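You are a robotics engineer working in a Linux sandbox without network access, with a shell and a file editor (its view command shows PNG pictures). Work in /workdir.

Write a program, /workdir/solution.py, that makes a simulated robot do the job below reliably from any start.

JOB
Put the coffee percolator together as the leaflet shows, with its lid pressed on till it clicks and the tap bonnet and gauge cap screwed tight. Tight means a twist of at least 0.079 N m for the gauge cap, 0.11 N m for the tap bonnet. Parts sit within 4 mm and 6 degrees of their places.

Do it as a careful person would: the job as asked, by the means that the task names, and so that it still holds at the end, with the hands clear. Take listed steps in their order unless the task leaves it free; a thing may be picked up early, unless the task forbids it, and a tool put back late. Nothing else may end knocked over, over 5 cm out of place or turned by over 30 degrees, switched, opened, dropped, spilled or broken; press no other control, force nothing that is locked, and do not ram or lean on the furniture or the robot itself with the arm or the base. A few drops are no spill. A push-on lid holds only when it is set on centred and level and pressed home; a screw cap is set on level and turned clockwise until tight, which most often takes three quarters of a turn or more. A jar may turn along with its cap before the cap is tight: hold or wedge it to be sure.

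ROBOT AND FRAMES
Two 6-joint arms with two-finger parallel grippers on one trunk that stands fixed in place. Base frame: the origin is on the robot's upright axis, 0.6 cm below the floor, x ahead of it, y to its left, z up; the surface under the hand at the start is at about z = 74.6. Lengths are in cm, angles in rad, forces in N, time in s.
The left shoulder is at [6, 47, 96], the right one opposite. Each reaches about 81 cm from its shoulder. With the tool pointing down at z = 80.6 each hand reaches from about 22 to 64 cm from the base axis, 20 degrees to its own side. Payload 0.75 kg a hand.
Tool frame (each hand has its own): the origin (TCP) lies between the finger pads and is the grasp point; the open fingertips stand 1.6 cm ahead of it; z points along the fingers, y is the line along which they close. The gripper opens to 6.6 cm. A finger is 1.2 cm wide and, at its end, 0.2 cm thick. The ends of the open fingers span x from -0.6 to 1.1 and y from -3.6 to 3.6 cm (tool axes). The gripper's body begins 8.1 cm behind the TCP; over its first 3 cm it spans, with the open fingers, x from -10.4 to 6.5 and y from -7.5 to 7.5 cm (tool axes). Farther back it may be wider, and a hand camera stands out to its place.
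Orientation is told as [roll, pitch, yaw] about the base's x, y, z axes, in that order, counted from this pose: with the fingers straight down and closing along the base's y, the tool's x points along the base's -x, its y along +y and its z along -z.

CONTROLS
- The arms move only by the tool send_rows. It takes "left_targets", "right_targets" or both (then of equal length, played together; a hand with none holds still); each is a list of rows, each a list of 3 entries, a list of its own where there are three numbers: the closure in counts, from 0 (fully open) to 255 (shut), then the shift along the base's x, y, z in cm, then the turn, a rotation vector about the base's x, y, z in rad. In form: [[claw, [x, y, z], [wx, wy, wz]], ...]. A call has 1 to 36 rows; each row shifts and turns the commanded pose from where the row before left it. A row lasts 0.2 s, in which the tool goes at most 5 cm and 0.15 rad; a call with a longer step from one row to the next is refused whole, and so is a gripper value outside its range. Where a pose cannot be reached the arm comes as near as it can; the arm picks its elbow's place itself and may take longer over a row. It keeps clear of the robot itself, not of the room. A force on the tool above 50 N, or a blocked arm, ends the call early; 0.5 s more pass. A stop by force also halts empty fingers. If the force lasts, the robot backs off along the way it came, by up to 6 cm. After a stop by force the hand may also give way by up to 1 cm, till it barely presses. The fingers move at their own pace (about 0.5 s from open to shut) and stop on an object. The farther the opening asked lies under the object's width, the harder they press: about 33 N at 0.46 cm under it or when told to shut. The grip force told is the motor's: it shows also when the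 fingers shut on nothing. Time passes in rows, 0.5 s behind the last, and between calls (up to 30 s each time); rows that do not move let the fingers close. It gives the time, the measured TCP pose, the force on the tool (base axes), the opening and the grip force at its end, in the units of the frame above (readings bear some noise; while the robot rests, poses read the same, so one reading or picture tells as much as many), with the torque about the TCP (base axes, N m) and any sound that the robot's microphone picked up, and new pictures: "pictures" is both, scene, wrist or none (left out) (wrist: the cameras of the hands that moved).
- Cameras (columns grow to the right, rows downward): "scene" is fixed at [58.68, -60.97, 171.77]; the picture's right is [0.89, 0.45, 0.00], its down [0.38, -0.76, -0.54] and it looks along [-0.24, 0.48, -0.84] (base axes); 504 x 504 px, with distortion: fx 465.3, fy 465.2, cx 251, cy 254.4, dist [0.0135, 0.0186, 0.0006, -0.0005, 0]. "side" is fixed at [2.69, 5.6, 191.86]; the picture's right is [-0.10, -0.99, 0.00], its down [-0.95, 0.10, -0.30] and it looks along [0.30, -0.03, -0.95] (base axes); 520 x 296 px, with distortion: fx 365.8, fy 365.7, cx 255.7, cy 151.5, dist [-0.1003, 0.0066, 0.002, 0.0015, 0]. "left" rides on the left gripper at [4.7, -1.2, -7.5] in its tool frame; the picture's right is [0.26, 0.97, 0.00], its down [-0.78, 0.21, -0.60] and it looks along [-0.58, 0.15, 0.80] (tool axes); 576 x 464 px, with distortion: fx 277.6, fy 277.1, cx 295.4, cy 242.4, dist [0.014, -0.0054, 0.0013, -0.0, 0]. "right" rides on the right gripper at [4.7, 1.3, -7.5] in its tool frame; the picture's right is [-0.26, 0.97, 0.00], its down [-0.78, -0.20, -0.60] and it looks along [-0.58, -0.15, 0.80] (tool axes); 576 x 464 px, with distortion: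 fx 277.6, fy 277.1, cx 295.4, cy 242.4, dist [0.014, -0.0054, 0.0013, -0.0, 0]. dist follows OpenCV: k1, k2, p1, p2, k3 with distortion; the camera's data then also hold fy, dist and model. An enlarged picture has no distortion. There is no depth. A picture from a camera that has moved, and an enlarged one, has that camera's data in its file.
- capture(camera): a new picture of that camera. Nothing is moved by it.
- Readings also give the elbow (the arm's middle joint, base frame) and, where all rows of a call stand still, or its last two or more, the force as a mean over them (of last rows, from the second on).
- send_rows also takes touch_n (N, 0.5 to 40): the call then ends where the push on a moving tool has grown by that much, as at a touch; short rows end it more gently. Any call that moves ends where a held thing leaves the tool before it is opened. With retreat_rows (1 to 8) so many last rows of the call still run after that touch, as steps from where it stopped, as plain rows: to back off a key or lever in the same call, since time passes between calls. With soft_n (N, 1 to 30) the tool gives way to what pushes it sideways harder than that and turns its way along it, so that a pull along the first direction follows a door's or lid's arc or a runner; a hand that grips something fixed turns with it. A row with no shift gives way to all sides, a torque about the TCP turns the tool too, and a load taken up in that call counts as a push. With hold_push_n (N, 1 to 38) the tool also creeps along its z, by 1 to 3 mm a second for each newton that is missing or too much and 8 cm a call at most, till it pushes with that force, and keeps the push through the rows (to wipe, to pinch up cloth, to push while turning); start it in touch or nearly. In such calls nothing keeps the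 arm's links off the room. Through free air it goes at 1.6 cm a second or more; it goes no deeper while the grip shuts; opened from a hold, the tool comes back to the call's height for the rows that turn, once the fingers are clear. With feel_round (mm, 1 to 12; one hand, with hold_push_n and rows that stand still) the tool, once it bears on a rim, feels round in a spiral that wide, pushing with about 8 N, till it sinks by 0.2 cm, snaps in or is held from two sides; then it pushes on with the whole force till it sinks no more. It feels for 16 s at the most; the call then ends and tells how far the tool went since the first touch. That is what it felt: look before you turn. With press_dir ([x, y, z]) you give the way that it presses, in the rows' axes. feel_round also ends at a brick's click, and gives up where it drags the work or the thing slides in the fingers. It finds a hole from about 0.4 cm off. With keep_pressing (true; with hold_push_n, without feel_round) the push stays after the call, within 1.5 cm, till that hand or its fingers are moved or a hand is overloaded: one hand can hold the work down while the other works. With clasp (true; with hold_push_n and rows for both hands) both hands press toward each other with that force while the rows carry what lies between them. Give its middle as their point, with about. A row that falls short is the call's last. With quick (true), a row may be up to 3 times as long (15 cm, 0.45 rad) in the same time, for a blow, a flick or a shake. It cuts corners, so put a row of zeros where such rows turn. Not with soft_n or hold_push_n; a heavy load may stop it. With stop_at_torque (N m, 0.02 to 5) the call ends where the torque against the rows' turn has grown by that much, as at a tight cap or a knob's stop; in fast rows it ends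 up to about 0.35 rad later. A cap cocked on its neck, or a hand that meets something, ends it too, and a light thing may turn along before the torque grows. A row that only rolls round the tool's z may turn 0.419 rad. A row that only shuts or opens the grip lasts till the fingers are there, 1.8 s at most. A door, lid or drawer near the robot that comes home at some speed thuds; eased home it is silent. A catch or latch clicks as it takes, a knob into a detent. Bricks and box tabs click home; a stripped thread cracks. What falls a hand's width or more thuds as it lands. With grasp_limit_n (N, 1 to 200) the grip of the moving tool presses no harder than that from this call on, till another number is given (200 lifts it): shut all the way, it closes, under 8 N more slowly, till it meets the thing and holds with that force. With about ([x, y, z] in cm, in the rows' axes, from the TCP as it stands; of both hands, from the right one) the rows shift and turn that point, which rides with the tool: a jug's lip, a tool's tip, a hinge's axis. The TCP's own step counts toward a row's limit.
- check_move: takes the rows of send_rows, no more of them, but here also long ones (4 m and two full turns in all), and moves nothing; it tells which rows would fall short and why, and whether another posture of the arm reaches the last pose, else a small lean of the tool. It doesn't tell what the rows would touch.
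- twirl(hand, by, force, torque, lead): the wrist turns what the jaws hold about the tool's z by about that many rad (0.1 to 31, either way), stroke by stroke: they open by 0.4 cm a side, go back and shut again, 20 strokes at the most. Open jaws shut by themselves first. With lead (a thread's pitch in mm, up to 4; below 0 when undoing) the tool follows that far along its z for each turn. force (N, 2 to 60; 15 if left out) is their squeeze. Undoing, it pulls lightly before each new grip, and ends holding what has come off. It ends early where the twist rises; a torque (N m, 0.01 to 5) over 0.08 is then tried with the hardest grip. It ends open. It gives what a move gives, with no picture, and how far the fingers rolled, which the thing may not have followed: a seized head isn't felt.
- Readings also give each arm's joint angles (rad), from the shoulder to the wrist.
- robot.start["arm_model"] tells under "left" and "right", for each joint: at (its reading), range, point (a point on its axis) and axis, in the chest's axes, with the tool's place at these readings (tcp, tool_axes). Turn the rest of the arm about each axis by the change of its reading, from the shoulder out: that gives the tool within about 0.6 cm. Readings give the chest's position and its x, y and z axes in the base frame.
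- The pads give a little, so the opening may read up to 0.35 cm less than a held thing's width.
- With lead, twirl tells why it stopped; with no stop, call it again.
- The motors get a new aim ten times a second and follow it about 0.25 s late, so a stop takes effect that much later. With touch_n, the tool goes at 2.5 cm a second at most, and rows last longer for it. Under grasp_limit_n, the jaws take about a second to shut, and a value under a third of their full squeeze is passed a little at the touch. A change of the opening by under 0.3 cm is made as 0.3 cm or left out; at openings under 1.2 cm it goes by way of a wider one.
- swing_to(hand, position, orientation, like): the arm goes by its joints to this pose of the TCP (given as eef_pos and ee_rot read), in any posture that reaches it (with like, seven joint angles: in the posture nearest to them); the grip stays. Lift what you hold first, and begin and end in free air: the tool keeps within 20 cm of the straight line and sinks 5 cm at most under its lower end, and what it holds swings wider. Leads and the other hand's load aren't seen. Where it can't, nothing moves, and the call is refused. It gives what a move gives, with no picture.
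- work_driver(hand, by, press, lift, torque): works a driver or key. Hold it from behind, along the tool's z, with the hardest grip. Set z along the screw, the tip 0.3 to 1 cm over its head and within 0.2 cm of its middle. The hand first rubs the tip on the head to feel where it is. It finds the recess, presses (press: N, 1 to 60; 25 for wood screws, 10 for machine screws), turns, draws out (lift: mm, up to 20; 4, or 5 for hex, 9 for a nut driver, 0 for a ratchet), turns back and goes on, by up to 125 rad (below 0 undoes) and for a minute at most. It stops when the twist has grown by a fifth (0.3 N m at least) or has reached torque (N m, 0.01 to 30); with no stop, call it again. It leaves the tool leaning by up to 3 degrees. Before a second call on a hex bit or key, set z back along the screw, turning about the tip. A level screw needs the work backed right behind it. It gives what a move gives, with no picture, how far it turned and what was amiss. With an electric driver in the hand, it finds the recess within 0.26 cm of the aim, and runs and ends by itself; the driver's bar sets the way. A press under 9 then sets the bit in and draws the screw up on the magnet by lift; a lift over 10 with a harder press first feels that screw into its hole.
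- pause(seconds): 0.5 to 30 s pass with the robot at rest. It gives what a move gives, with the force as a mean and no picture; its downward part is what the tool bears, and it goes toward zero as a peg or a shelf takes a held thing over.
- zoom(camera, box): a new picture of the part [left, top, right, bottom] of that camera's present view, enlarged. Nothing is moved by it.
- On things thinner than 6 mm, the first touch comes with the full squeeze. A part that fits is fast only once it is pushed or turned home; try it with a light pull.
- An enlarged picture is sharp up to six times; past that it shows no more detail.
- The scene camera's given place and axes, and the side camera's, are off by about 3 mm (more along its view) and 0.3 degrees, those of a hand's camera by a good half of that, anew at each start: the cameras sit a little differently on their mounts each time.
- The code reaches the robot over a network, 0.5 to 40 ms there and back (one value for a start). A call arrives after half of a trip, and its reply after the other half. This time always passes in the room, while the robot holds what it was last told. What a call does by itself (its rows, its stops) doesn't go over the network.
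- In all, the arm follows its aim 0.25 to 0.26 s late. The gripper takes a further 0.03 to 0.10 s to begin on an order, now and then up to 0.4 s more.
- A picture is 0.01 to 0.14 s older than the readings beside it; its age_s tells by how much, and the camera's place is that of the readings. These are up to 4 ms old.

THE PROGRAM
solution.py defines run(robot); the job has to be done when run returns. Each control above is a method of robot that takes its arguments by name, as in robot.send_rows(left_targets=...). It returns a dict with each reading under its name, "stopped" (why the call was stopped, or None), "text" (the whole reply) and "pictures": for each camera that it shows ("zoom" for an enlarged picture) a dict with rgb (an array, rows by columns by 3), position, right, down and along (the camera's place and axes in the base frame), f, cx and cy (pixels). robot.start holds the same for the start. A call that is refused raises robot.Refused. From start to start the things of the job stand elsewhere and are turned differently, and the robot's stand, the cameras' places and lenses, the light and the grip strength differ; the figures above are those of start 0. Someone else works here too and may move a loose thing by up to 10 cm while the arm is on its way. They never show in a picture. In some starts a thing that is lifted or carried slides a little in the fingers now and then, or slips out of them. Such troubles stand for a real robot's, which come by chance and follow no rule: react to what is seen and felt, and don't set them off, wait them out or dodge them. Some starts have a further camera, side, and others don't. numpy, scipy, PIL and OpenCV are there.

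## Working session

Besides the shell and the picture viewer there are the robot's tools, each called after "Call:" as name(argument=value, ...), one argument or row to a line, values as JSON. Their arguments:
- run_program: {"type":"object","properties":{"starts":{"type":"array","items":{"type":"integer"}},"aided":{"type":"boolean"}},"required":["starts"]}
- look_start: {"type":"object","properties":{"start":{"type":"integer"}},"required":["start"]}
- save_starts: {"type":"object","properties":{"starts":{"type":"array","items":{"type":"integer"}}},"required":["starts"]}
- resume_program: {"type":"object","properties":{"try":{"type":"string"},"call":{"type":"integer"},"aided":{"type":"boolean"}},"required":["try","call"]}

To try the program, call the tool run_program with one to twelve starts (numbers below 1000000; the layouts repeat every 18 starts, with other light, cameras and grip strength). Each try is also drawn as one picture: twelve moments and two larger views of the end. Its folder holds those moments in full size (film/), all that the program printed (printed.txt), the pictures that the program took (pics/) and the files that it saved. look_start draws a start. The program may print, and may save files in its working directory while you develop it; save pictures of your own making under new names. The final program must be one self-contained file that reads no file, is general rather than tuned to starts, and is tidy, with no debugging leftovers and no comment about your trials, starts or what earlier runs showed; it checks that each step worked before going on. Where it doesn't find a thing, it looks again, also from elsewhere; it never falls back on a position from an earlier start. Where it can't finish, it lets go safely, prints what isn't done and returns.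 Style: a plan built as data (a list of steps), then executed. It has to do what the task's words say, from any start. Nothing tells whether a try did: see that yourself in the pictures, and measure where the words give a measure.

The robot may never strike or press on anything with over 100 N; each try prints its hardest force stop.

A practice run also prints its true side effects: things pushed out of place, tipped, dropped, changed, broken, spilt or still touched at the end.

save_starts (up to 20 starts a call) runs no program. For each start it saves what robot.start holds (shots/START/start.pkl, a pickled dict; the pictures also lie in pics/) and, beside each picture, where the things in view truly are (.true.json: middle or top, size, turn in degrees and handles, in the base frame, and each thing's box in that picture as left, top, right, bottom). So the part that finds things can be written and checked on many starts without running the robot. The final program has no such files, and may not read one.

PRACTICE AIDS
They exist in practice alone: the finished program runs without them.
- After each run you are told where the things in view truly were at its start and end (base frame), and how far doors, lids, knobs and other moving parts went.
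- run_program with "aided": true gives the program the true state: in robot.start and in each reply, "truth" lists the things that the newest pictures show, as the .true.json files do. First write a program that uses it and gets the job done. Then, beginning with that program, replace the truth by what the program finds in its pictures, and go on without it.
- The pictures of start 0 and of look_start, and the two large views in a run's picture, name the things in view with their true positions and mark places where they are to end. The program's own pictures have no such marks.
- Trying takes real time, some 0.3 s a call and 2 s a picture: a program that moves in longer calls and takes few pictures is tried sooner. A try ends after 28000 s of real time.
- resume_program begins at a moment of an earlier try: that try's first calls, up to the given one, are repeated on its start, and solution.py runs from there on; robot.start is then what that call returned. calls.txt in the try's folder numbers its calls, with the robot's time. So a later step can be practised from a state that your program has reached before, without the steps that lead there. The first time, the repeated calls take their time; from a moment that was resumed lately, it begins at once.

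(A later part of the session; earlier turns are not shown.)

```bash
cd /workdir; cat parts/a_geometry.py parts/b_arm.py parts/g_shop.py parts/i_plan.py
```

```text
"""Puts the coffee percolator together in the order of its leaflet.

Lengths are in cm, angles in rad, forces in N.  A pose is a 4 x 4 matrix in the base frame.
"""
import functools
import itertools
import math
from dataclasses import dataclass, field, replace

import cv2
import numpy as np
from scipy import ndimage
from scipy.sparse import coo_matrix, csgraph
from scipy.spatial import cKDTree
from scipy.spatial.transform import Rotation


class Trouble(Exception):
    """An attempt has not worked; the message tells what was seen or felt."""


# --------------------------------------------------------------------------- geometry

X, Y, Z = np.eye(3)
DEG = math.pi / 180
FINGERS_DOWN = np.diag([-1.0, 1.0, -1.0])


def norm(v):
    return np.linalg.norm(v, axis=-1)


def unit(v):
    v = np.asarray(v, float)
    return v / np.maximum(norm(v), 1e-12)[..., None]


def rot(vector):
    return Rotation.from_rotvec(vector).as_matrix()


def rotvec(matrix):
    return Rotation.from_matrix(matrix).as_rotvec()


def about(axis, angle):
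    """Rotation matrices by the given angles about one unit axis."""
    k, angle = hat(axis), np.asarray(angle, float)[..., None, None]
    return np.eye(3) + np.sin(angle) * k + (1 - np.cos(angle)) * (k @ k)


def hat(v):
    m = np.zeros(v.shape[:-1] + (3, 3))
    m[..., 2, 1], m[..., 0, 2], m[..., 1, 0] = v[..., 0], v[..., 1], v[..., 2]
    return m - np.swapaxes(m, -1, -2)


def turn_onto(a, b):
    """The smallest rotation that takes the unit vector a to b."""
    cross = np.cross(a, b)
    return rot(unit(cross) * math.atan2(norm(cross), a @ b))


def angle_between(a, b):
    return np.arccos(np.clip(np.sum(a * b, axis=-1), -1, 1))


def heading(angle):
    return np.stack([np.cos(angle), np.sin(angle), np.zeros_like(angle)], -1)


def bearing(v):
    return np.arctan2(v[..., 1], v[..., 0])


def wrap(angle):
    return (angle + math.pi) % math.tau - math.pi


def frame(place=(0, 0, 0), axes=np.eye(3)):
    place = np.asarray(place, float)
    pose = np.zeros(np.broadcast_shapes(place.shape[:-1], axes.shape[:-2]) + (4, 4))
    pose[..., :3, :3], pose[..., :3, 3], pose[..., 3, 3] = axes, place, 1
    return pose


def inverse(pose):
    back = np.swapaxes(pose[..., :3, :3], -1, -2)
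    return frame(-(back @ pose[..., :3, 3:])[..., 0], back)


def carry(pose, points):
    """Points (n x 3) given in the frame of a pose, or of many poses, in the outer frame."""
    return points @ np.swapaxes(pose[..., :3, :3], -1, -2) + pose[..., None, :3, 3]


def shifted(pose, by):
    return frame(by) @ pose


def between(start, end, shares):
    """Poses on the straight way from one pose to another."""
    shares = np.asarray(shares, float)[:, None]
    turn = rotvec(end[:3, :3] @ start[:3, :3].T)
    return frame(start[:3, 3] + shares * (end[:3, 3] - start[:3, 3]), rot(shares * turn) @ start[:3, :3])


# --------------------------------------------------------------------------- arms

SIDES = ("left", "right")
OPEN = 6.59
JOINT_LOW = np.array([-2.0, -1.5, 0.58, -2.6, 0.2, -2.95])
JOINT_HIGH = np.array([2.0, 1.17, 2.75, 2.6, 2.1, 2.95])
DEAD_BAND = np.array([0.0055, 0.012, 0.007, 0.001, 0.001, 0.002])
STIFFNESS = np.array([150, 150, 320, 35, 35, 35])  # N m / rad
MAX_ROWS = 36


class Arm:
    """Kinematics of one arm.

    Its true joint angles are the motors' plus offsets, and its foot sits a little askew; both are calibrated.
    The motors trail their command by the arm's sag, and by the slack that friction or a push takes up.
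    """

    def __init__(self, side, start):
        model = start["arm_model"][side]
        points = np.array(model["point"])
        self.side = side
        self.shoulder = points[1] + np.round(start["chest position"], 1)
        self.upper, self.fore = norm(points[3] - points[1]), norm(points[5] - points[3])
        self.hand = norm(model["tcp"] - points[5])
        self.crank = angle_between(unit(points[3] - points[1]), unit(points[5] - points[3]))
        self.crank = model["at"][3] - self.crank
        self.offsets, self.foot = np.zeros(6), frame()
        self.slack = np.zeros(6)
        self.claw, self.load = 0, None
        self.lens = {name: start["pictures"][side][name] for name in ("f", "cx", "cy")}
        self.picture_size = np.array(start["pictures"][side]["rgb"].shape[1::-1])
        self.read(start)
        self.command = self.told_angles(frame(start[f"{side}_eef_pos"] + 0.8 * Z, FINGERS_DOWN))
        self.mount = self.told_mount = inverse(self.told_pose(self.motors)) @ camera_pose(start["pictures"][side])

    def read(self, reply):
        value = lambda name: reply[f"{self.side}_{name}"]
        axes = Rotation.from_euler("xyz", value("ee_rot")).as_matrix() @ FINGERS_DOWN
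        self.motors = self.told_angles(frame(value("eef_pos"), axes))
        self.force = np.array(reply.get(f"{self.side}_mean force", value("wrist_force")))
        self.torque = np.array(value("ft_torque"))
        self.twist = -self.torque @ axes[:, 2]
        self.opening, self.squeeze = value("gripper_width"), value("finger_force")

    @property
    def joints(self):
        return self.motors + self.offsets

    @property
    def pose(self):
        return self.forward(self.joints)

    def elbow(self, q):
        lean = q[..., 1, None] + self.crank
        return self.shoulder + self.upper * (heading(q[..., 0]) * np.sin(lean) + Z * np.cos(lean))

    def forward(self, q):
        return self.foot @ self.told_pose(q)

    def solve(self, pose):
        return self.told_angles(inverse(self.foot) @ pose)

    def told_pose(self, q):
        fore = about(Z, q[..., 0]) @ about(Y, q[..., 1] + q[..., 2])
        axes = fore @ about(Z, q[..., 3]) @ about(Y, q[..., 4]) @ about(Z, q[..., 5])
        return frame(self.elbow(q) + self.fore * fore[..., 2] + self.hand * axes[..., 2], axes)

    def told_angles(self, pose):
        wrist = pose[..., :3, 3] - self.hand * pose[..., :3, 2] - self.shoulder
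        a, b = self.upper, self.fore
        bend = np.arccos(np.clip((norm(wrist) ** 2 - a * a - b * b) / (2 * a * b), -1, 1))
        lean = np.arctan2(norm(wrist[..., :2]), wrist[..., 2]) - np.arctan2(b * np.sin(bend), a + b * np.cos(bend))
        m = about(Y, -lean - bend) @ about(Z, -bearing(wrist)) @ pose[..., :3, :3]
        return np.stack([bearing(wrist), lean - self.crank, bend + self.crank,
                         np.arctan2(m[..., 1, 2], m[..., 0, 2]), np.arccos(np.clip(m[..., 2, 2], -1, 1)),
                         np.arctan2(m[..., 2, 1], -m[..., 2, 0])], -1)

    def margin(self, q):
        """How far true joint angles keep inside the joints' working ranges."""
        motors = q - self.offsets
        return np.minimum(motors - JOINT_LOW, JOINT_HIGH - motors).min(-1)

    def nudged(self, q, point, shifts):
        """Joint angles with which the wrist alone shifts a point of the tool frame sideways."""
        places = carry(self.forward(q + 1e-3 * np.eye(7, 6)[[3, 4, 6]]), point[None])[:, 0, :2]
        levers = 1e3 * (places[:2] - places[2])
        return q + shifts[..., :2] @ levers.T @ np.linalg.inv(levers @ levers.T + 4 * np.eye(2)) @ np.eye(6)[3:5]

    def leaning(self, point, force):
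        """The lead of the motors' aims with which a point of the tool frame pushes with a force."""
        places = carry(self.forward(self.joints + 1e-3 * np.eye(7, 6)), point[None])[:, 0]
        return 10 * (places[:6] - places[6]) @ force / STIFFNESS

    def trimmed(self, goal, point):
        """Joint angles for a goal; stiff joints that would hardly move stay put, and the wrist makes up for them."""
        q = self.solve(goal)
        q[:3] = np.where(np.abs(q - self.joints) < 0.004, self.joints, q)[:3]
        return self.nudged(q, point, (carry(goal, point[None]) - carry(self.forward(q), point[None]))[0])

    def set_opening(self, opening):
        self.claw = int(round(255 * (1 - np.clip(opening / OPEN, 0, 1))))

    def changes(self, path):
        """The changes of command that lead through true joint angles, and the lead at their end.

        The command runs ahead of each joint by the dead band of its friction.
        """
        aims, last, lead = [], self.joints, np.clip(self.slack, -DEAD_BAND, DEAD_BAND)
        for q in path:
            step = q - last
            moving = np.abs(step) > 0.002
            lead, last = np.where(moving, np.sign(step) * DEAD_BAND, lead), np.where(moving, q, last)
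            aims.append(q + lead)
        return aims - self.joints - self.slack, lead

    def rows(self, changes, rest):
        """Rows that change the command by these angles, followed by so many that stand still."""
        poses = self.told_pose(self.command + np.r_[np.zeros((1, 6)), changes])
        shifts = np.diff(poses[:, :3, 3], axis=0)
        turns = rotvec(poses[1:, :3, :3] @ np.swapaxes(poses[:-1, :3, :3], 1, 2))
        return [[self.claw, s.tolist(), t.tolist()] for s, t in zip(shifts, turns)] + [[self.claw, [0] * 3, [0] * 3]] * rest

    def count_rows(self, start, end, pace):
        poses = self.forward(np.linspace(start, end, 9))
        shift = norm(np.diff(poses[:, :3, 3], axis=0)).max()
        turn = norm(rotvec(poses[1:, :3, :3] @ np.swapaxes(poses[:-1, :3, :3], 1, 2))).max()
        return 1 + int(max(8 * shift / pace, 8 * turn / 0.1, np.abs(end - start).max() / 0.14))


def camera_pose(picture):
    axes = np.array([picture["right"], picture["down"], picture["along"]]).T
    return frame(picture["position"], Rotation.from_matrix(axes).as_matrix())


class Body:
    """Both arms, moved by way of the robot's controls."""

    def __init__(self, robot):
        self.robot = robot
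        self.arms = [Arm(side, robot.start) for side in SIDES]
        self.has_clicked = False

    def call(self, control, **arguments):
        reply = getattr(self.robot, control)(**arguments)
        for arm in self.arms:
            arm.read(reply)
        self.has_clicked |= any(sound in (reply.get("heard") or "") for sound in ("snap", "click"))
        return reply

    def send(self, changes, rest, **options):
        """Changes the commands of arms row by row."""
        aims = {arm: arm.motors + arm.slack + angles[-1] for arm, angles in changes.items()}
        rows = {f"{arm.side}_targets": arm.rows(angles, rest) for arm, angles in changes.items()}
        reply = self.call("send_rows", **rows, **options)
        for arm, angles in changes.items():
            if reply["stopped"] or f"{arm.side} hand out of reach" in reply["text"]:
                arm.command, arm.slack = arm.motors, np.zeros(6)
            else:
                arm.command, arm.slack = arm.command + angles[-1], aims[arm] - arm.motors
        if reply["stopped"] and not ("stop_at_torque" in options and "torque" in reply["stopped"]):
            raise Trouble(reply["stopped"])
        return reply

    def play(self, paths, rest=0, touching=False, **options):
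        """Moves arms through equally long lists of true joint angles, one row for each.

        In free air, what a joint lags beyond its dead band is sag, which later moves make up for.
        """
        length = len(next(iter(paths.values())))
        for first in range(0, length, MAX_ROWS - rest):
            changes, leads, before = {}, {}, {arm: arm.motors for arm in paths}
            for arm, path in paths.items():
                changes[arm], leads[arm] = arm.changes(path[first:first + MAX_ROWS - rest])
            reply = self.send(changes, rest, **options)
            for arm, lead in () if touching else leads.items():
                sliding = (arm.motors - before[arm]) * lead > 0.004 * DEAD_BAND
                arm.slack = np.clip(arm.slack + 0.7 * sliding * (lead - arm.slack), -DEAD_BAND, DEAD_BAND)
        return reply

    def glide(self, arm, goal, pace=1.5, **options):
        """Moves the tool along a straight line."""
        start = arm.pose
        turn = norm(rotvec(goal[:3, :3] @ start[:3, :3].T))
        count = 1 + int(max(norm(goal[:3, 3] - start[:3, 3]) / pace, turn / 0.09))
        return self.play({arm: arm.solve(between(start, goal, np.arange(1, count + 1) / count))}, **options)

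    def settle(self, arm, goal, point, tolerance):
        """Corrects until a point of the tool frame is where the goal has it, and returns by how much it is off.

        Every move ends with some scatter, so a correction goes only part of the way.
        """
        for share in (1, 0.8, 0.6, 0.5, 0.5, 0.5, 0.5, 0.5):
            self.glide(arm, arm.forward(arm.joints + share * (arm.trimmed(goal, point) - arm.joints)), pace=0.6, rest=2)
            miss = (carry(arm.pose, point[None]) - carry(goal, point[None]))[0]
            if share < 1 and norm(miss) > 0.7:
                raise Trouble(f"something holds the {arm.side} hand {norm(miss):.1f} cm off its goal")
            if norm(miss[:2]) < tolerance and abs(miss[2]) < tolerance + 0.1:
                break
        return miss

    def urge(self, arm, changes, **options):
        """Adds to the motors' command row by row, so that a push that the arm gives is kept."""
        return self.send({arm: changes}, 3, **options)

    def push(self, arm, point, force):
        """Adds so much to the downward push at a point of the tool frame."""
        return self.urge(arm, np.linspace(0, arm.leaning(point, -force * Z), 4 + int(abs(force) / 3))[1:])

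    def roll(self, arm, angle, **options):
        """Turns the last joint alone, keeping any push; returns whether a torque has stopped it."""
        calls = 1 + int(abs(angle) / 3.2)
        changes = np.linspace(0, np.eye(6)[5] * angle / calls, 2 + int(abs(angle) / calls / 0.1))[1:]
        return any(self.urge(arm, changes, **options)["stopped"] for _ in range(calls))

    def stir(self, arm, point, radius):
        """Leads a point of the tool frame round by the wrist, in a spiral that widens and narrows again."""
        shares = np.linspace(0, 1, 33)
        shifts = radius * np.sin(math.pi * shares[:, None] ** 1.5) * heading(4.5 * math.tau * shares)
        return self.urge(arm, arm.nudged(arm.joints, point, shifts) - arm.joints)

    def swing(self, goals, pace=3.0, **options):
        """Moves one arm or both straight through joint space."""
        count = max(arm.count_rows(arm.joints, q, pace) for arm, q in goals.items())
        return self.play({arm: np.linspace(arm.joints, q, count + 1)[1:] for arm, q in goals.items()}, **options)

    def grip(self, arm, opening, **options):
        arm.set_opening(opening)
        return self.play({arm: [arm.joints]}, rest=3, touching=True, **options)


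# --------------------------------------------------------------------------- the workshop

# Poses of the left hand, mirrored for the right: x, y, z, and its turn and forward lean in degrees.
READY, PARKED = (26, 36, 108, 0, 0), (24, 50, 108, 0, 0)
TOUR = [(26, 56, 104, -50, 20), (36, 52, 106, -10, 0), (40, 50, 108, -90, 0), (30, 46, 116, -40, 25), (22, 40, 98, 10, 15),
        (34, 38, 106, 0, -15), (42, 34, 108, -80, 10), (38, 30, 106, 85, -10), (36, 26, 106, 40, 0), (22, 24, 104, 0, 0),
        (36, 14, 100, -50, 48), (43, 13, 106, -35, 26), (30, 8, 104, 0, 10), (24, 10, 104, -85, 5)]
TOUR_SHIFTS = [(0, 0, 3.5), (-3, 3, 5), (-2, -2, 7)]
NEXT_TABLE_Y, OVER_NEXT_TABLE = 44, 111
ORDER_OF_SEARCH = (POT, LID, BASKET, SPREADER, HOLDER, TUBE, STEM, SEAL, BONNET, CAP, SPRING)


def posture(arm, values):
    x, y, z, turn, lean = values
    side = np.sign(arm.shoulder[1])
    if side * y > NEXT_TABLE_Y:
        z = max(z, OVER_NEXT_TABLE)
    return frame((x, side * y, z), about(Z, side * turn * DEG) @ about(Y, -lean * DEG) @ FINGERS_DOWN)


def is_parked(arm):
    return norm(arm.pose[:3, 3] - posture(arm, PARKED)[:3, 3]) < 4


@dataclass
class Load:
    """What a hand holds, with its pose in the tool frame and, while it is carried, the pose it was taken from."""
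    shape: Shape
    grip: Grip
    pose: np.ndarray
    taken_from: np.ndarray = None


class Workshop(Body):
    """What is known of the table and its things, and the looks and moves that go by it."""

    def __init__(self, robot):
        super().__init__(robot)
        self.bench, self.tours = None, 0
        self.things, self.fitted, self.brought = {}, {}, set()

    @property
    def table(self):
        return self.bench.place[2]

    @property
    def pot(self):
        return self.things[POT]

    def fixtures(self):
        return [Thing(SURROUNDINGS, self.bench.pose), Thing(STAND, frame())]

    def on_pot(self):
        return [Thing(shape, self.pot.pose @ pose) for shape, pose in self.fitted.items()]

    def obstacles(self, *without):
        return self.fixtures() + [thing for thing in [*self.things.values(), *self.on_pot()] if thing.shape not in without]

    def riding_points(self, arm):
        points = hand_points(arm, max(arm.opening, OPEN * (1 - arm.claw / 255)))
        return np.r_[points, carry(arm.load.pose, arm.load.shape.points)] if arm.load else points

    def go(self, arm, pose):
        way = find_way(arm, arm.solve(pose), self.riding_points(arm), self.obstacles(), self.table)
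        if way is None:
            raise Trouble(f"the {arm.side} arm finds no clear way")
        for q in way:
            self.swing({arm: q}, pace=2.0 if arm.load else 3.0, rest=3)

    def park(self, arm):
        if not is_parked(arm):
            self.go(arm, posture(arm, PARKED))

    def travel(self, arm, pose):
        """Takes a hand to a pose, with the other one out of its way."""
        for other in self.arms:
            if other is not arm:
                self.park(other)
        self.go(arm, pose)

    def look(self, arm, points=None, margin=0.7):
        """A new view from a hand's camera, enlarged round the points if there are any."""
        if points is None:
            return View(arm, self.robot.capture(camera=arm.side)["pictures"][arm.side])
        local = carry(inverse(arm.pose @ arm.mount), points)
        corners = np.concatenate([(local[:, :2] + side) / np.maximum(local[:, 2:], 1) for side in (margin, -margin)])
        corners = np.clip(corners * arm.lens["f"] + [arm.lens["cx"], arm.lens["cy"]], 0, arm.picture_size - 1)
        half = (arm.picture_size - 1) / 2 * np.clip(np.max(np.ptp(corners, axis=0) / arm.picture_size), 0.18, 1)
        middle = np.clip((corners.min(0) + corners.max(0)) / 2, half, arm.picture_size - 1 - half)
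        box = np.r_[middle - half, middle + half].round().astype(int).tolist()
        return View(arm, self.robot.zoom(camera=arm.side, box=box)["pictures"]["zoom"])

    def tour(self):
        """Views of the whole table from both hands, from somewhat other places each time."""
        def angles(*values):
            return {arm: arm.solve(posture(arm, value + np.r_[shift, 0, 0])) for arm, value in zip(self.arms, values)}

        views, shift = [], TOUR_SHIFTS[(self.tours - 1) % len(TOUR_SHIFTS)] if self.tours else (0, 0, 0)
        self.tours += 1
        for arm in self.arms:
            arm.set_opening(OPEN)
        self.swing(angles(READY, READY))
        for values in zip(TOUR, TOUR[::-1]):
            pictures = self.swing(angles(*values), rest=3, pictures="wrist")["pictures"]
            views += [View(arm, pictures[arm.side]) for arm in self.arms]
        self.swing({arm: arm.solve(posture(arm, PARKED)) for arm in self.arms})
        return views

    def survey(self):
        """Looks over the whole table and finds each thing that is not yet on the pot."""
        views = self.tour()
        if self.bench is None:
            if calibrate(self.arms, views) < 150:
                raise Trouble("the views of the hand cameras don't agree")
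            self.bench = find_bench(views, self.arms).thing
        table_map, things = TableMap(self.bench, views), {}
        for shape in ORDER_OF_SEARCH:
            if shape not in self.fitted and (thing := self.locate(shape, table_map, things)):
                things[shape] = thing
        if POT not in things:
            raise Trouble("the pot is not to be seen")
        self.things = things

    def locate(self, shape, table_map, found):
        """The thing of that shape among those not found so far, or None."""
        others = [self.fixtures()[0], *found.values()]
        if shape is TUBE and HOLDER in found:
            tube = Thing(TUBE, shifted(found[HOLDER].pose, 0.5 * Z))
            in_holder = fit(tube, best_views(tube, table_map.views, others, 8), Leeway((0.15, 0.15, 0.05)), others)
            if in_holder.share >= 0.7 * SURE:
                return in_holder.thing
        guises = [POT, LIDDED_POT] if shape is POT and LID in self.brought else [shape]
        best = max((table_map.find(guise, others) for guise in guises), key=lambda result: result.share)
        return Thing(shape, best.thing.pose) if best.share >= SURE else None


# --------------------------------------------------------------------------- the plan

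def rings(x, *circles):
    """Points on level circles, each given by its radius and height, round an axis of the pot."""
    return np.concatenate([radius * heading(np.arange(0, math.tau, 0.3)) + [x, 0, height] for radius, height in circles])


WELL, RIM, STEM_TOP = rings(0, (2.5, 7.0)), rings(0, (8.0, 20.0)), rings(0, (1.0, 19.9), (1.0, 18.0))
TAP, GAUGE = rings(TAP_X, (1.3, 8.9), (1.5, 7.0)), rings(GAUGE_X, (0.9, 17.4), (1.25, 15.8))
ATTEMPTS = 7

PLAN = [
    ("find the pot and its parts", Workshop.survey),
    ("stand the pump stem in the well", put_on, Seat(STEM, POT, 0, 7.0, FLOOR, FLOOR, WELL, hover=14.5), lower),
    ("slide the spring onto the stem", put_on, Seat(SPRING, STEM, 0, 19.5, 15.5, 10.5, STEM_TOP), lower),
    ("slide the basket onto the stem", put_on, Seat(BASKET, STEM, 0, 19.5, 12.8, 12.7, STEM_TOP), lower),
    ("lay the spreader on the basket", put_on, Seat(SPREADER, STEM, 0, 19.5, 17.2, 17.2, STEM_TOP), lower),
    ("press the lid on till it clicks", put_on, Seat(LID, POT, 0, 20.0, 19.3, LID_HOME, RIM, stir=0.3), press_home),
    ("push the seal into the tap", put_on, Seat(SEAL, POT, TAP_X, 8.9, 7.9, 7.8, TAP, hover=3.2), work_in),
    ("screw the tap bonnet tight", put_on, Seat(BONNET, POT, TAP_X, 8.9, 8.6, 8.1, TAP, 0.11, hover=3.2), screw_tight),
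    ("slide the gauge tube into its sockets", put_on, Seat(TUBE, POT, GAUGE_X, 17.4, 8.8, 8.0, GAUGE), lower),
    ("screw the gauge cap tight", put_on, Seat(CAP, POT, GAUGE_X, 17.4, 17.1, 16.6, GAUGE, 0.079, hover=3.2), screw_tight),
    ("take the hands away", free_hands),
]
SEATS = [arguments[0] for _, skill, *arguments in PLAN if skill is put_on]


def attempt(shop, text, skill, *arguments):
    """Carries out a step; after a trouble it frees the hands, looks at everything anew and tries again."""
    for number in range(ATTEMPTS):
        try:
            if number:
                free_hands(shop)
            if number and skill is put_on:
                shop.survey()
            skill(shop, *arguments)
            print(f"Done: {text}.")
            return True
        except (Trouble, shop.robot.Refused) as trouble:
            print(f"Trouble while trying to {text}: {trouble}")
    return False


def run(robot):
    shop = Workshop(robot)
    for number, step in enumerate(PLAN):
        if not attempt(shop, *step):
            attempt(shop, *PLAN[-1])
            print("Not done: " + "; ".join(text for text, *_ in PLAN[number:-1] or PLAN[-1:]) + ".")
            return
```

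```bash
cd /workdir; cat parts/c_view.py parts/d_things.py parts/e_fitting.py
```

```text
# --------------------------------------------------------------------------- the hand and its camera

FINGER_SECTIONS = [(1.6, -0.12, 0.8), (-3.9, -2.15, 2.0), (-4.9, -2.4, 3.15), (-5.9, -2.4, 3.15), (-7.4, -1.7, 2.3)]
FAINT_EDGE = 2.5


def finger_pieces(opening):
    """The corners of both fingers' convex pieces in the tool frame."""
    rings = []
    for z, x0, x1 in FINGER_SECTIONS:
        inner, outer = opening / 2 + 0.1 * (1.6 - z), opening / 2 + min(0.2 + 0.45 * (1.6 - z), 2.7)
        rings.append(np.array([[x0, inner, z], [x1, inner, z], [x1, outer, z], [x0, outer, z]]))
    return [np.r_[a, b] * [1, side, 1] for side in (1, -1) for a, b in zip(rings, rings[1:])]


class View:
    """A picture from a hand's camera, free of distortion, with the motor angles it was taken at."""

    def __init__(self, arm, picture):
        self.arm, self.opening = arm, arm.opening
        self.focal = np.array([picture["f"], picture.get("fy", picture["f"])])
        self.centre = np.array([picture["cx"], picture["cy"]]) - 0.5
        self.rgb = np.asarray(picture["rgb"], np.uint8)
        if "dist" in picture:
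            lens = np.array([[self.focal[0], 0, self.centre[0]], [0, self.focal[1], self.centre[1]], [0, 0, 1]])
            maps = cv2.initUndistortRectifyMap(lens, np.array(picture["dist"], float), None, lens,
                                               self.rgb.shape[1::-1], cv2.CV_32FC1)
            self.rgb = cv2.remap(self.rgb, *maps, cv2.INTER_CUBIC, borderMode=cv2.BORDER_REPLICATE)
        self.size = np.array(self.rgb.shape[1::-1])
        self.told_pose = camera_pose(picture)
        self.told_mount = inverse(arm.told_pose(arm.motors)) @ self.told_pose
        self.levels = {}
        self.place()
        self.loads = [Thing(arm.load.shape, self.tool @ arm.load.pose)] if arm.load else []

    def place(self):
        """Works out by the arm's calibration where the camera was and what the fingers hide."""
        self.motors = self.arm.told_angles(self.told_pose @ inverse(self.arm.told_mount))
        self.tool = self.arm.forward(self.motors + self.arm.offsets)
        self.pose = self.tool @ self.arm.mount
        self.eye = self.pose[:3, 3]
        self.free = np.ones(self.rgb.shape[:2], np.uint8)
        for piece in finger_pieces(self.opening):
            hull = cv2.convexHull(np.clip(self.project(carry(self.tool, piece))[0], -2e4, 2e4).round().astype(np.int32))
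            cv2.fillConvexPoly(self.free, hull, 0)
            cv2.polylines(self.free, [hull], True, 0, 2 + int(0.02 * self.focal[0]))

    def project(self, points):
        """Pixels and depths of points of the base frame."""
        local = (points - self.eye) @ self.pose[:3, :3]
        depth = np.maximum(local[..., 2], 0.05)
        return local[..., :2] / depth[..., None] * self.focal + self.centre, depth

    def rays(self, pixels):
        flat = (np.asarray(pixels, float) - self.centre) / self.focal
        return np.concatenate([flat, np.ones(flat.shape[:-1] + (1,))], -1)

    def shows(self, pixels):
        index = np.round(pixels).astype(int)
        inside = ((index > 1) & (index < self.size - 2)).all(-1)
        index = np.clip(index, 0, self.size - 1)
        return inside & (self.free[index[..., 1], index[..., 0]] > 0)

    def slopes(self, level):
        """The picture's gradient in its strongest colour, at a size halved so many times."""
        if level not in self.levels:
            picture = self.rgb.astype(np.float32)
            for _ in range(level):
                picture = cv2.pyrDown(picture)
            picture, gain = cv2.GaussianBlur(picture, (0, 0), 0.7), 0.25 / np.sqrt(cv2.blur(picture, (15, 15)) + 10)
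            both = np.stack([gain * cv2.Scharr(picture, -1, *order) for order in ((1, 0), (0, 1))], -1)
            strongest = np.sum(both * both, -1).argmax(-1)
            self.levels[level] = np.take_along_axis(both, strongest[..., None, None], 2)[:, :, 0]
        return self.levels[level]

    def edges_at(self, pixels, normals, level):
        """At rows of pixels: the gradient along the normals, and how far (0 to 1) it looks like such an edge."""
        slope = cv2.remap(self.slopes(level), (pixels / 2 ** level).astype(np.float32), None, cv2.INTER_LINEAR)
        along = (slope[..., 0] * normals[..., 0] + slope[..., 1] * normals[..., 1]) ** 2
        across = slope[..., 0] ** 2 + slope[..., 1] ** 2 - along
        return np.sqrt(along), along / (along + 8 * across + FAINT_EDGE ** 2)


# --------------------------------------------------------------------------- self-calibration

CALIBRATION_SPREAD = np.repeat([0.03, 0.06, 0.15, 0.003, 0.3, 0.006], 3)


def features(view):
    grey = cv2.cvtColor(view.rgb, cv2.COLOR_RGB2GRAY)
    sift = cv2.SIFT_create(1200, contrastThreshold=0.012, enable_precise_upscale=True)
    keys, described = sift.detectAndCompute(grey, cv2.erode(view.free, np.ones((15, 15))))
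    if len(keys) < 2:
        return np.zeros((0, 3)), np.zeros((0, 128), np.float32)
    return view.rays([key.pt for key in keys]), np.sqrt(described / described.sum(1, keepdims=True))


def common_points(views):
    """For each point that two views seem to share: their numbers, the ray in each, and how doubtful it is."""
    found = [features(view) for view in views]
    matches = []
    for i, (rays_i, described_i) in enumerate(found):
        for j, (rays_j, described_j) in enumerate(found[:i]):
            if min(len(rays_i), len(rays_j)) < 12:
                continue
            alike = described_i @ described_j.T
            best = alike.argmax(1)
            mutual = np.nonzero(alike.argmax(0)[best] == np.arange(len(best)))[0]
            gaps = np.sqrt(np.maximum(2 - 2 * np.partition(alike[mutual], -2, axis=1)[:, -2:], 1e-9))
            matches.append((np.full(len(mutual), i), np.full(len(mutual), j), rays_i[mutual], rays_j[best[mutual]],
                            gaps[:, 1] / gaps[:, 0]))
    if not matches:
        raise Trouble("the hand cameras show nothing to go by")
    return [np.concatenate(column) for column in zip(*matches)]


def calibrate(arms, views):
    """Finds the joint offsets, camera mounts and feet of the arms with which the rays of all views meet.

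    Returns, for the arm that is less sure, the number of rays that do.
    """
    own = [[k for k, view in enumerate(views) if view.arm is arm] for arm in arms]
    for arm, numbers in zip(arms, own):
        told = np.array([views[k].told_mount for k in numbers])
        arm.told_mount = frame(told[:, :3, 3].mean(0), Rotation.from_matrix(told[:, :3, :3]).mean().as_matrix())
    for view in views:
        view.place()
    motors = np.array([view.motors for view in views])
    i, j, rays_i, rays_j, doubt = common_points(views)

    def misses(unknowns, chosen):
        poses = np.zeros((len(views), 4, 4))
        for arm, numbers, values in zip(arms, own, unknowns.reshape(len(arms), -1) * CALIBRATION_SPREAD):
            arm.offsets = values[:6]
            arm.mount = frame(arm.told_mount[:3, 3] + values[6:9], rot(values[9:12]) @ arm.told_mount[:3, :3])
            arm.foot = frame(arm.shoulder + values[12:15], rot(values[15:])) @ frame(-arm.shoulder)
            poses[numbers] = arm.forward(motors[numbers] + arm.offsets) @ arm.mount
        axes_i, axes_j = poses[i[chosen], :3, :3], poses[j[chosen], :3, :3]
        a, b = np.einsum("nab,nb->na", axes_i, rays_i[chosen]), np.einsum("nab,nb->na", axes_j, rays_j[chosen])
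        baseline = poses[j[chosen], :3, 3] - poses[i[chosen], :3, 3]
        plane_a, plane_b = np.cross(baseline, a), np.cross(baseline, b)
        slopes = np.c_[np.einsum("nab,na->nb", axes_j[..., :2], plane_a), np.einsum("nab,na->nb", axes_i[..., :2], plane_b)]
        return views[0].focal[0] * np.sum(plane_a * b, axis=1) / (norm(slopes) + 1e-9)

    unknowns = np.zeros(len(arms) * len(CALIBRATION_SPREAD))
    nudges = 1e-4 * np.eye(len(unknowns))
    chosen, likely = np.nonzero(doubt < 0.7)[0], np.nonzero(doubt < 0.85)[0]
    for tolerance in np.maximum(20 * 0.75 ** np.arange(26), 0.4):
        if tolerance < 1.5:
            chosen = likely[np.abs(misses(unknowns, likely)) < 5]
        miss = misses(unknowns, chosen)
        slope = np.array([misses(unknowns + nudge, chosen) - miss for nudge in nudges]) / 1e-4
        weight = tolerance ** 2 / (tolerance ** 2 + miss ** 2 / 2) ** 2
        unknowns -= np.linalg.solve(slope * weight @ slope.T + np.eye(len(unknowns)), slope @ (weight * miss) + unknowns)
    met = chosen[np.abs(misses(unknowns, chosen)) < 1]
    for view in views:
        view.place()
    return min(int(np.sum(np.isin(i[met], numbers) & np.isin(j[met], numbers))) for numbers in own)


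# --------------------------------------------------------------------------- the things of the job

GAUGE_X, TAP_X, FLOOR, LID_HOME, THREAD_PITCH = 12.0, 17.5, 6.0, 19.2, 0.17
POT = Shape("percolator pot", [
    Round(8.0, 6.2, 20, bore=7.7, edges="tsij"), Round(8.0, 5.0, 6.2, edges=""), Round(8.26, 0, 5.0),
    Round(2.8, 6.9, 7.0, bore=2.43, edges="i"), Round(2.8, 6.2, 6.25, bore=2.05, edges="i"),
    Block((0, 9.35, 16.7), (4.8, 2.7, 1.7)), Block((0, -9.35, 16.7), (4.8, 2.7, 1.7)),
    Block((12.3, 0, 7.05), (8.6, 1.45, 1.05), edges="x"),
    Round(1.49, 6.4, 8.1, bore=1.03, x=TAP_X, edges="tbs"), Round(1.3, 8.1, 8.9, bore=1.03, x=TAP_X, edges="tsi"),
    Round(1.1, 5.8, 6.6, x=TAP_X, edges=""), Round(0.6, 4.2, 5.8, x=TAP_X, edges="bs"),
    Round(1.04, 6.2, 9.0, bore=0.88, x=GAUGE_X), Round(0.9, 6.2, 7.0, x=GAUGE_X, edges=""),
    Block((9.5, 0, 16.2), (3.0, 1.18, 0.5), edges="x"),
    Round(1.24, 15.8, 16.6, bore=0.64, x=GAUGE_X, edges="tbs"), Round(0.9, 16.6, 17.4, bore=0.64, x=GAUGE_X)],
    [Rest(20.0)],
    [Grip((TAP_X, 0, 7.2), 3.0, (0, 180)), Grip((0, 9.7, 16.7), 4.8, (90, 270)), Grip((0, -9.7, 16.7), 4.8, (90, 270))],
    period=360, sure=0.16)
STEM = Shape("pump stem", [
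    Round(2.0, 0, 0.7), Round(2.0, 0.7, 1.7, taper=1.5, edges="s"), Round(1.05, 4.2, 4.5, edges="t"),
    Round(0.49, 1.7, 13.2, edges="s"), Round(0.49, 13.2, 13.5, taper=0.15, edges="t")],
    [Rest(0.7), Rest(1.2, 96.9, 2.07)], [Grip((0, 0, 11.9), 1.0)], [Grip((0, 0, z), 1.0) for z in (3, 6, 9)])
SPRING = Shape("stem spring", [Round(0.79, 0, 2.05, bore=0.67)],
               [Rest(2.05), Rest(0.9, 90, 0.83)], [Grip((0, 0, 1.3), 1.65)], reversible=True)
BASKET = Shape("coffee basket", [
    Round(5.2, 0, 4.5, bore=5.03, edges="tsi"), Round(5.1, 0, 0.2, bore=0.56, edges=""), Round(0.8, 0, 4.5, bore=0.56, edges="tsi")],
    [Rest(4.5)], [Grip((0, 0, 3.3), 1.6, gape=1.8)])
SPREADER = Shape("water spreader", [Round(5.4, 0, 0.3, bore=0.56, edges="t"), Round(1.1, 0.3, 1.4, bore=0.56)],
                 [Rest(0.3)], [Grip((0, 0, 0.95), 2.2)])
LID = Shape("percolator lid", [
    Round(7.6, 0, 0.6, edges=""), Round(8.28, 0.6, 1.05, edges="t"), Round(8.28, 1.05, 2.25, taper=7.1, edges=""),
    Round(1.14, 2.25, 3.3, edges="bs"), Round(1.74, 3.3, 4.4, edges="bs"), Round(1.74, 4.4, 4.6, taper=0.1, edges="t")],
    [Rest(1.05)], [Grip((0, 0, 3.8), 3.5)])
LIDDED_POT = replace(POT, rests=[Rest(LID_HOME + 1.05)], solids=POT.solids + [
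    replace(solid, low=solid.low + LID_HOME, high=solid.high + LID_HOME) for solid in LID.solids])
SEAL = Shape("tap seal", [
    Round(0.8, 0, 0.4, taper=-0.2, edges="bs"), Round(1.0, 0.4, 1.8, edges="bs"), Round(1.0, 1.8, 2.2, taper=0.2, edges="ts")],
    [Rest(2.2), Rest(1.0, 90, 1.0)], [Grip((0, 0, 1.7), 2.0)], reversible=True, colour="orange")
BONNET = Shape("tap bonnet", [
    Round(1.83, 0, 2.1, bore=1.38, edges="tbs"), Round(1.8, 1.4, 2.1, edges=""), Block((0, 0, 3.6), (1.44, 0.74, 3.0))],
    [Rest(1.8, 90, 1.8), Rest(1.5, 108, 2.35, steady=False), Rest(2.1)],
    [Grip((0, 0, 3.9), 0.8, (0, 180), 1.8, 1.8)], [Grip((0, 0, 1.2), 3.7)],
    period=180, colour="black", sure=0.16)
TUBE = Shape("gauge tube", [
    Round(0.5, 0, 0.4, bore=0.4, taper=-0.1, edges="bs"), Round(0.6, 0.4, 10, bore=0.4, edges="s"),
    Round(0.6, 10, 10.4, bore=0.4, taper=0.1, edges="tsi"),
    *(Round(0.61, band - 0.04, band + 0.04, bore=0.4, edges="tb", sight=20) for band in (2.6, 3.9, 5.2, 6.5, 7.8))],
    [Rest(0.6, 90, 0.6), Rest(10.4, steady=False)], [Grip((0, 0, 9.4), 1.2)], [Grip((0, 0, z), 1.2) for z in (5.2, 7.5)], reversible=True)
CAP = Shape("gauge cap", [Round(1.37, 0, 2.1, bore=0.98, edges="tbs"), Round(1.35, 1.4, 2.1, edges="")],
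            [Rest(2.1), Rest(1.4, 90, 1.36)], [Grip((0, 0, 1.15), 2.75, gape=1.8, berth=1.4)], colour="black", sure=0.16)
HOLDER = Shape("tube holder", [Block((0, 0, 1.5), (5, 5, 3))], [Rest(3.0)], period=90)

# The table with its two leaflets, and the room to keep out of around them; the origin is mid front edge.
TABLE_DEPTH, TABLE_WIDTH = 46.0, 119.8
BENCH = Shape("table", [
    Block((37, 0, -0.02), (74, TABLE_WIDTH, 0.04), edges="xy"), Block((36.6, -37, 0.15), (19.2, 42.1, 0.3), edges="xy"),
    Block((35.3, 37, 13.5), (0.2, 42.1, 30.1), 30 * DEG, edges="yz"),
    Block((38.7, -37, 13.5), (0.2, 42.1, 30.1), -30 * DEG, edges="yz")])
SURROUNDINGS = Shape("surroundings", BENCH.solids[1:] + [
    Block((42, 37, 8), (10, 42, 16)), Block((37, -37, 11), (17, 28, 22)), Block((61, 0, 5), (28, 120, 10)),
    Block((48, -10.5, 6), (6, 6, 12)), Block((45, 93, 0), (90, 60, 40)), Block((9, 93.5, 16), (13, 60, 32))])
STAND = Shape("robot's stand", [Block((0, 0, 78), (38, 124, 12))])


@dataclass(eq=False)
class Seat:
    """Where a part belongs: on the pot or on the stem, so far along the pot's x.

    The heights are those of the part's foot: where it first engages, how deep the hand leads it, and at home.
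    The marks are points of the pot to look at, and the twist is what tightens a screwed part, in N m.
    The part hovers so high over the mouth to be lined up, and is first stirred so far where it catches.
    """
    part: Shape
    on: Shape
    x: float
    mouth: float
    depth: float
    home: float
    marks: np.ndarray
    twist: float = 0.0
    hover: float = 2.2
    stir: float = 0.15

    @property
    def over(self):
        return self.mouth + self.hover


# --------------------------------------------------------------------------- fitting shapes to pictures

@dataclass
class Leeway:
    """How far a thing may be from where it is supposed: shifts along given axes and turns about them."""
    shifts: tuple
    turns: tuple = (0, 0, 0)
    origin: np.ndarray = None

    def moves(self, thing):
        """The pivot, and one row of shift and turn for each freedom."""
        origin = frame(thing.place) if self.origin is None else self.origin
        sizes = np.r_[self.shifts, self.turns]
        return origin[:3, 3], (np.kron(np.eye(2), origin[:3, :3].T) * sizes[:, None])[sizes > 0]


JUST_THERE = Leeway((0.04, 0.04, 0.04))


def moved(thing, pivot, move):
    return Thing(thing.shape, frame(pivot + move[:3], rot(move[3:])) @ frame(-pivot) @ thing.pose)


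class Sighting:
    """The edges of a thing that one view should show, and how their pixels go along with its moves."""

    def __init__(self, thing, view, others, pivot, moves):
        points, directions = thing.outline(view.eye)
        pixels, depth = view.project(points)
        along = (view.project(points + 0.01 * directions)[0] - pixels) * (100 * depth / view.focal[0])[:, None]
        seen = view.shows(pixels) & (depth > 1)
        for hiding in [thing, *others, *(load for load in view.loads if load.shape is not thing.shape)]:
            if seen.any():
                seen[seen] = ~hiding.hides(view.eye, points[seen], 0.02 if hiding is thing else -0.03)
        self.view, self.seen, self.pixels = view, seen, pixels[seen]
        self.normals = unit(along[seen, ::-1] * [1, -1]).astype(np.float32)
        self.weights = np.minimum(norm(along[seen]), 1)
        self.scale = view.focal[0] / depth[seen].mean() if seen.any() else 1.0
        shifts = moves[:, None, :3] + np.cross(moves[:, None, 3:], points[seen] - pivot)
        self.flow = (view.project(points[seen] + 1e-3 * shifts)[0] - self.pixels) * 1e3

    def level(self, width):
        """The size of picture in which an edge is about so many pixels wide."""
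        return int(np.clip(math.log2(max(width, 1)), 0, 5))

    def support(self, guesses, width):
        pixels = self.pixels + np.tensordot(guesses, self.flow, 1)
        return self.view.edges_at(pixels, self.normals, self.level(width))[1] @ self.weights

    def nearest_edges(self, width):
        """For each pixel, how far along its normal an edge is and how clear."""
        level = self.level(width / 2.5)
        steps = np.arange(-12, 13) * max(width / 5, 0.5)
        pixels = self.pixels[:, None] + steps[:, None] * self.normals[:, None]
        strength, clear = self.view.edges_at(pixels, self.normals[:, None], level)
        strength = ndimage.gaussian_filter1d(strength, 0.8, axis=1)
        left, here, right = strength[:, :-2], strength[:, 1:-1], strength[:, 2:]
        clear = clear[:, 1:-1] * ((here > left) & (here >= right))
        best = np.arange(len(here)), np.argmax(clear * np.sqrt(here) * np.exp(-0.5 * (steps[1:-1] / width) ** 2), 1)
        fine = 0.5 * (right - left)[best] / np.maximum((2 * here - left - right)[best], 1e-6)
        return steps[1:-1][best[1]] + np.clip(fine, -1, 1) * (steps[1] - steps[0]), clear[best]


@dataclass
class Fit:
    """A thing as the views show it, with the share of its edge points that they bear out, of so many expected."""
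    thing: Thing
    share: float = 0.0
    expected: float = 0.0


def sightings(thing, views, others, pivot, moves):
    found = (Sighting(thing, view, others, pivot, moves) for view in views)
    return [sighting for sighting in found if len(sighting.pixels) >= 6]


def rough_guesses(found, freedoms):
    """Searches the leeway from coarse to fine; returns the few guesses that lay most edges right."""
    random = np.random.default_rng(0)
    across = np.concatenate([np.sum(s.flow * s.normals, -1) / s.scale for s in found], 1)
    effects, directions = np.linalg.eigh(across @ across.T / across.shape[1])
    effects = np.sqrt(np.maximum(effects, 1e-12))
    finest = max(0.015, 0.5 / max(s.scale for s in found))
    grain = finest
    while np.prod(np.maximum(4 * effects / grain, 1)) > 1200:
        grain *= 1.2
    guesses = random.uniform(-2, 2, (1500, freedoms))
    guesses[:300] /= 2
    while True:
        support = sum(s.support(guesses, grain * s.scale) for s in found) * np.exp(-0.012 * np.sum(guesses ** 2, 1))
        kept = []
        for _ in range(8):
            kept.append(guesses[support.argmax()])
            support[norm((guesses - kept[-1]) @ directions * effects) < 1.5 * grain] *= 0.01
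        if grain < finest:
            return kept[:3]
        spread = random.normal(size=(50, 1, freedoms)) * np.minimum(0.6 * grain / effects, 0.5) @ directions.T
        guesses = np.concatenate([kept, *(kept + spread)])
        grain *= 0.6


def refine(thing, views, others, pivot, moves, guess):
    """Draws the thing's outline onto the nearest edges, by least squares."""
    for reach in (0.08, 0.05, 0.03, 0.025):
        found = sightings(moved(thing, pivot, guess @ moves), views, others, pivot + guess @ moves[:, :3], moves)
        if not found:
            return Fit(thing)
        widths = [max(reach * s.scale, 0.6 + 12 * reach) for s in found]
        edges = [s.nearest_edges(width) for s, width in zip(found, widths)]
        off = np.concatenate([edge[0] / width for edge, width in zip(edges, widths)])
        slope = np.concatenate([np.sum(s.flow * s.normals, -1) / width for s, width in zip(found, widths)], 1)
        counts = np.concatenate([s.weights for s in found])
        clear = counts * np.concatenate([edge[1] for edge in edges])
        step = np.zeros(len(moves))
        for _ in range(5):
            weight = clear / (1 + (off - step @ slope) ** 2) ** 2
            step = np.linalg.solve(slope * weight @ slope.T + np.eye(len(moves)), slope @ (weight * off) - guess)
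        guess = guess + step
    return Fit(moved(thing, pivot, guess @ moves), weight.sum() / max(counts.sum(), 25 * len(views)), counts.sum())


def fit(thing, views, leeway, others=()):
    """The pose within the leeway in which the thing's outline best matches the edges in the views."""
    pivot, moves = leeway.moves(thing)
    found = sightings(thing, views, others, pivot, moves)
    if not found:
        return Fit(thing)
    return max((refine(thing, views, others, pivot, moves, guess) for guess in rough_guesses(found, len(moves))),
               key=lambda result: result.share)
```

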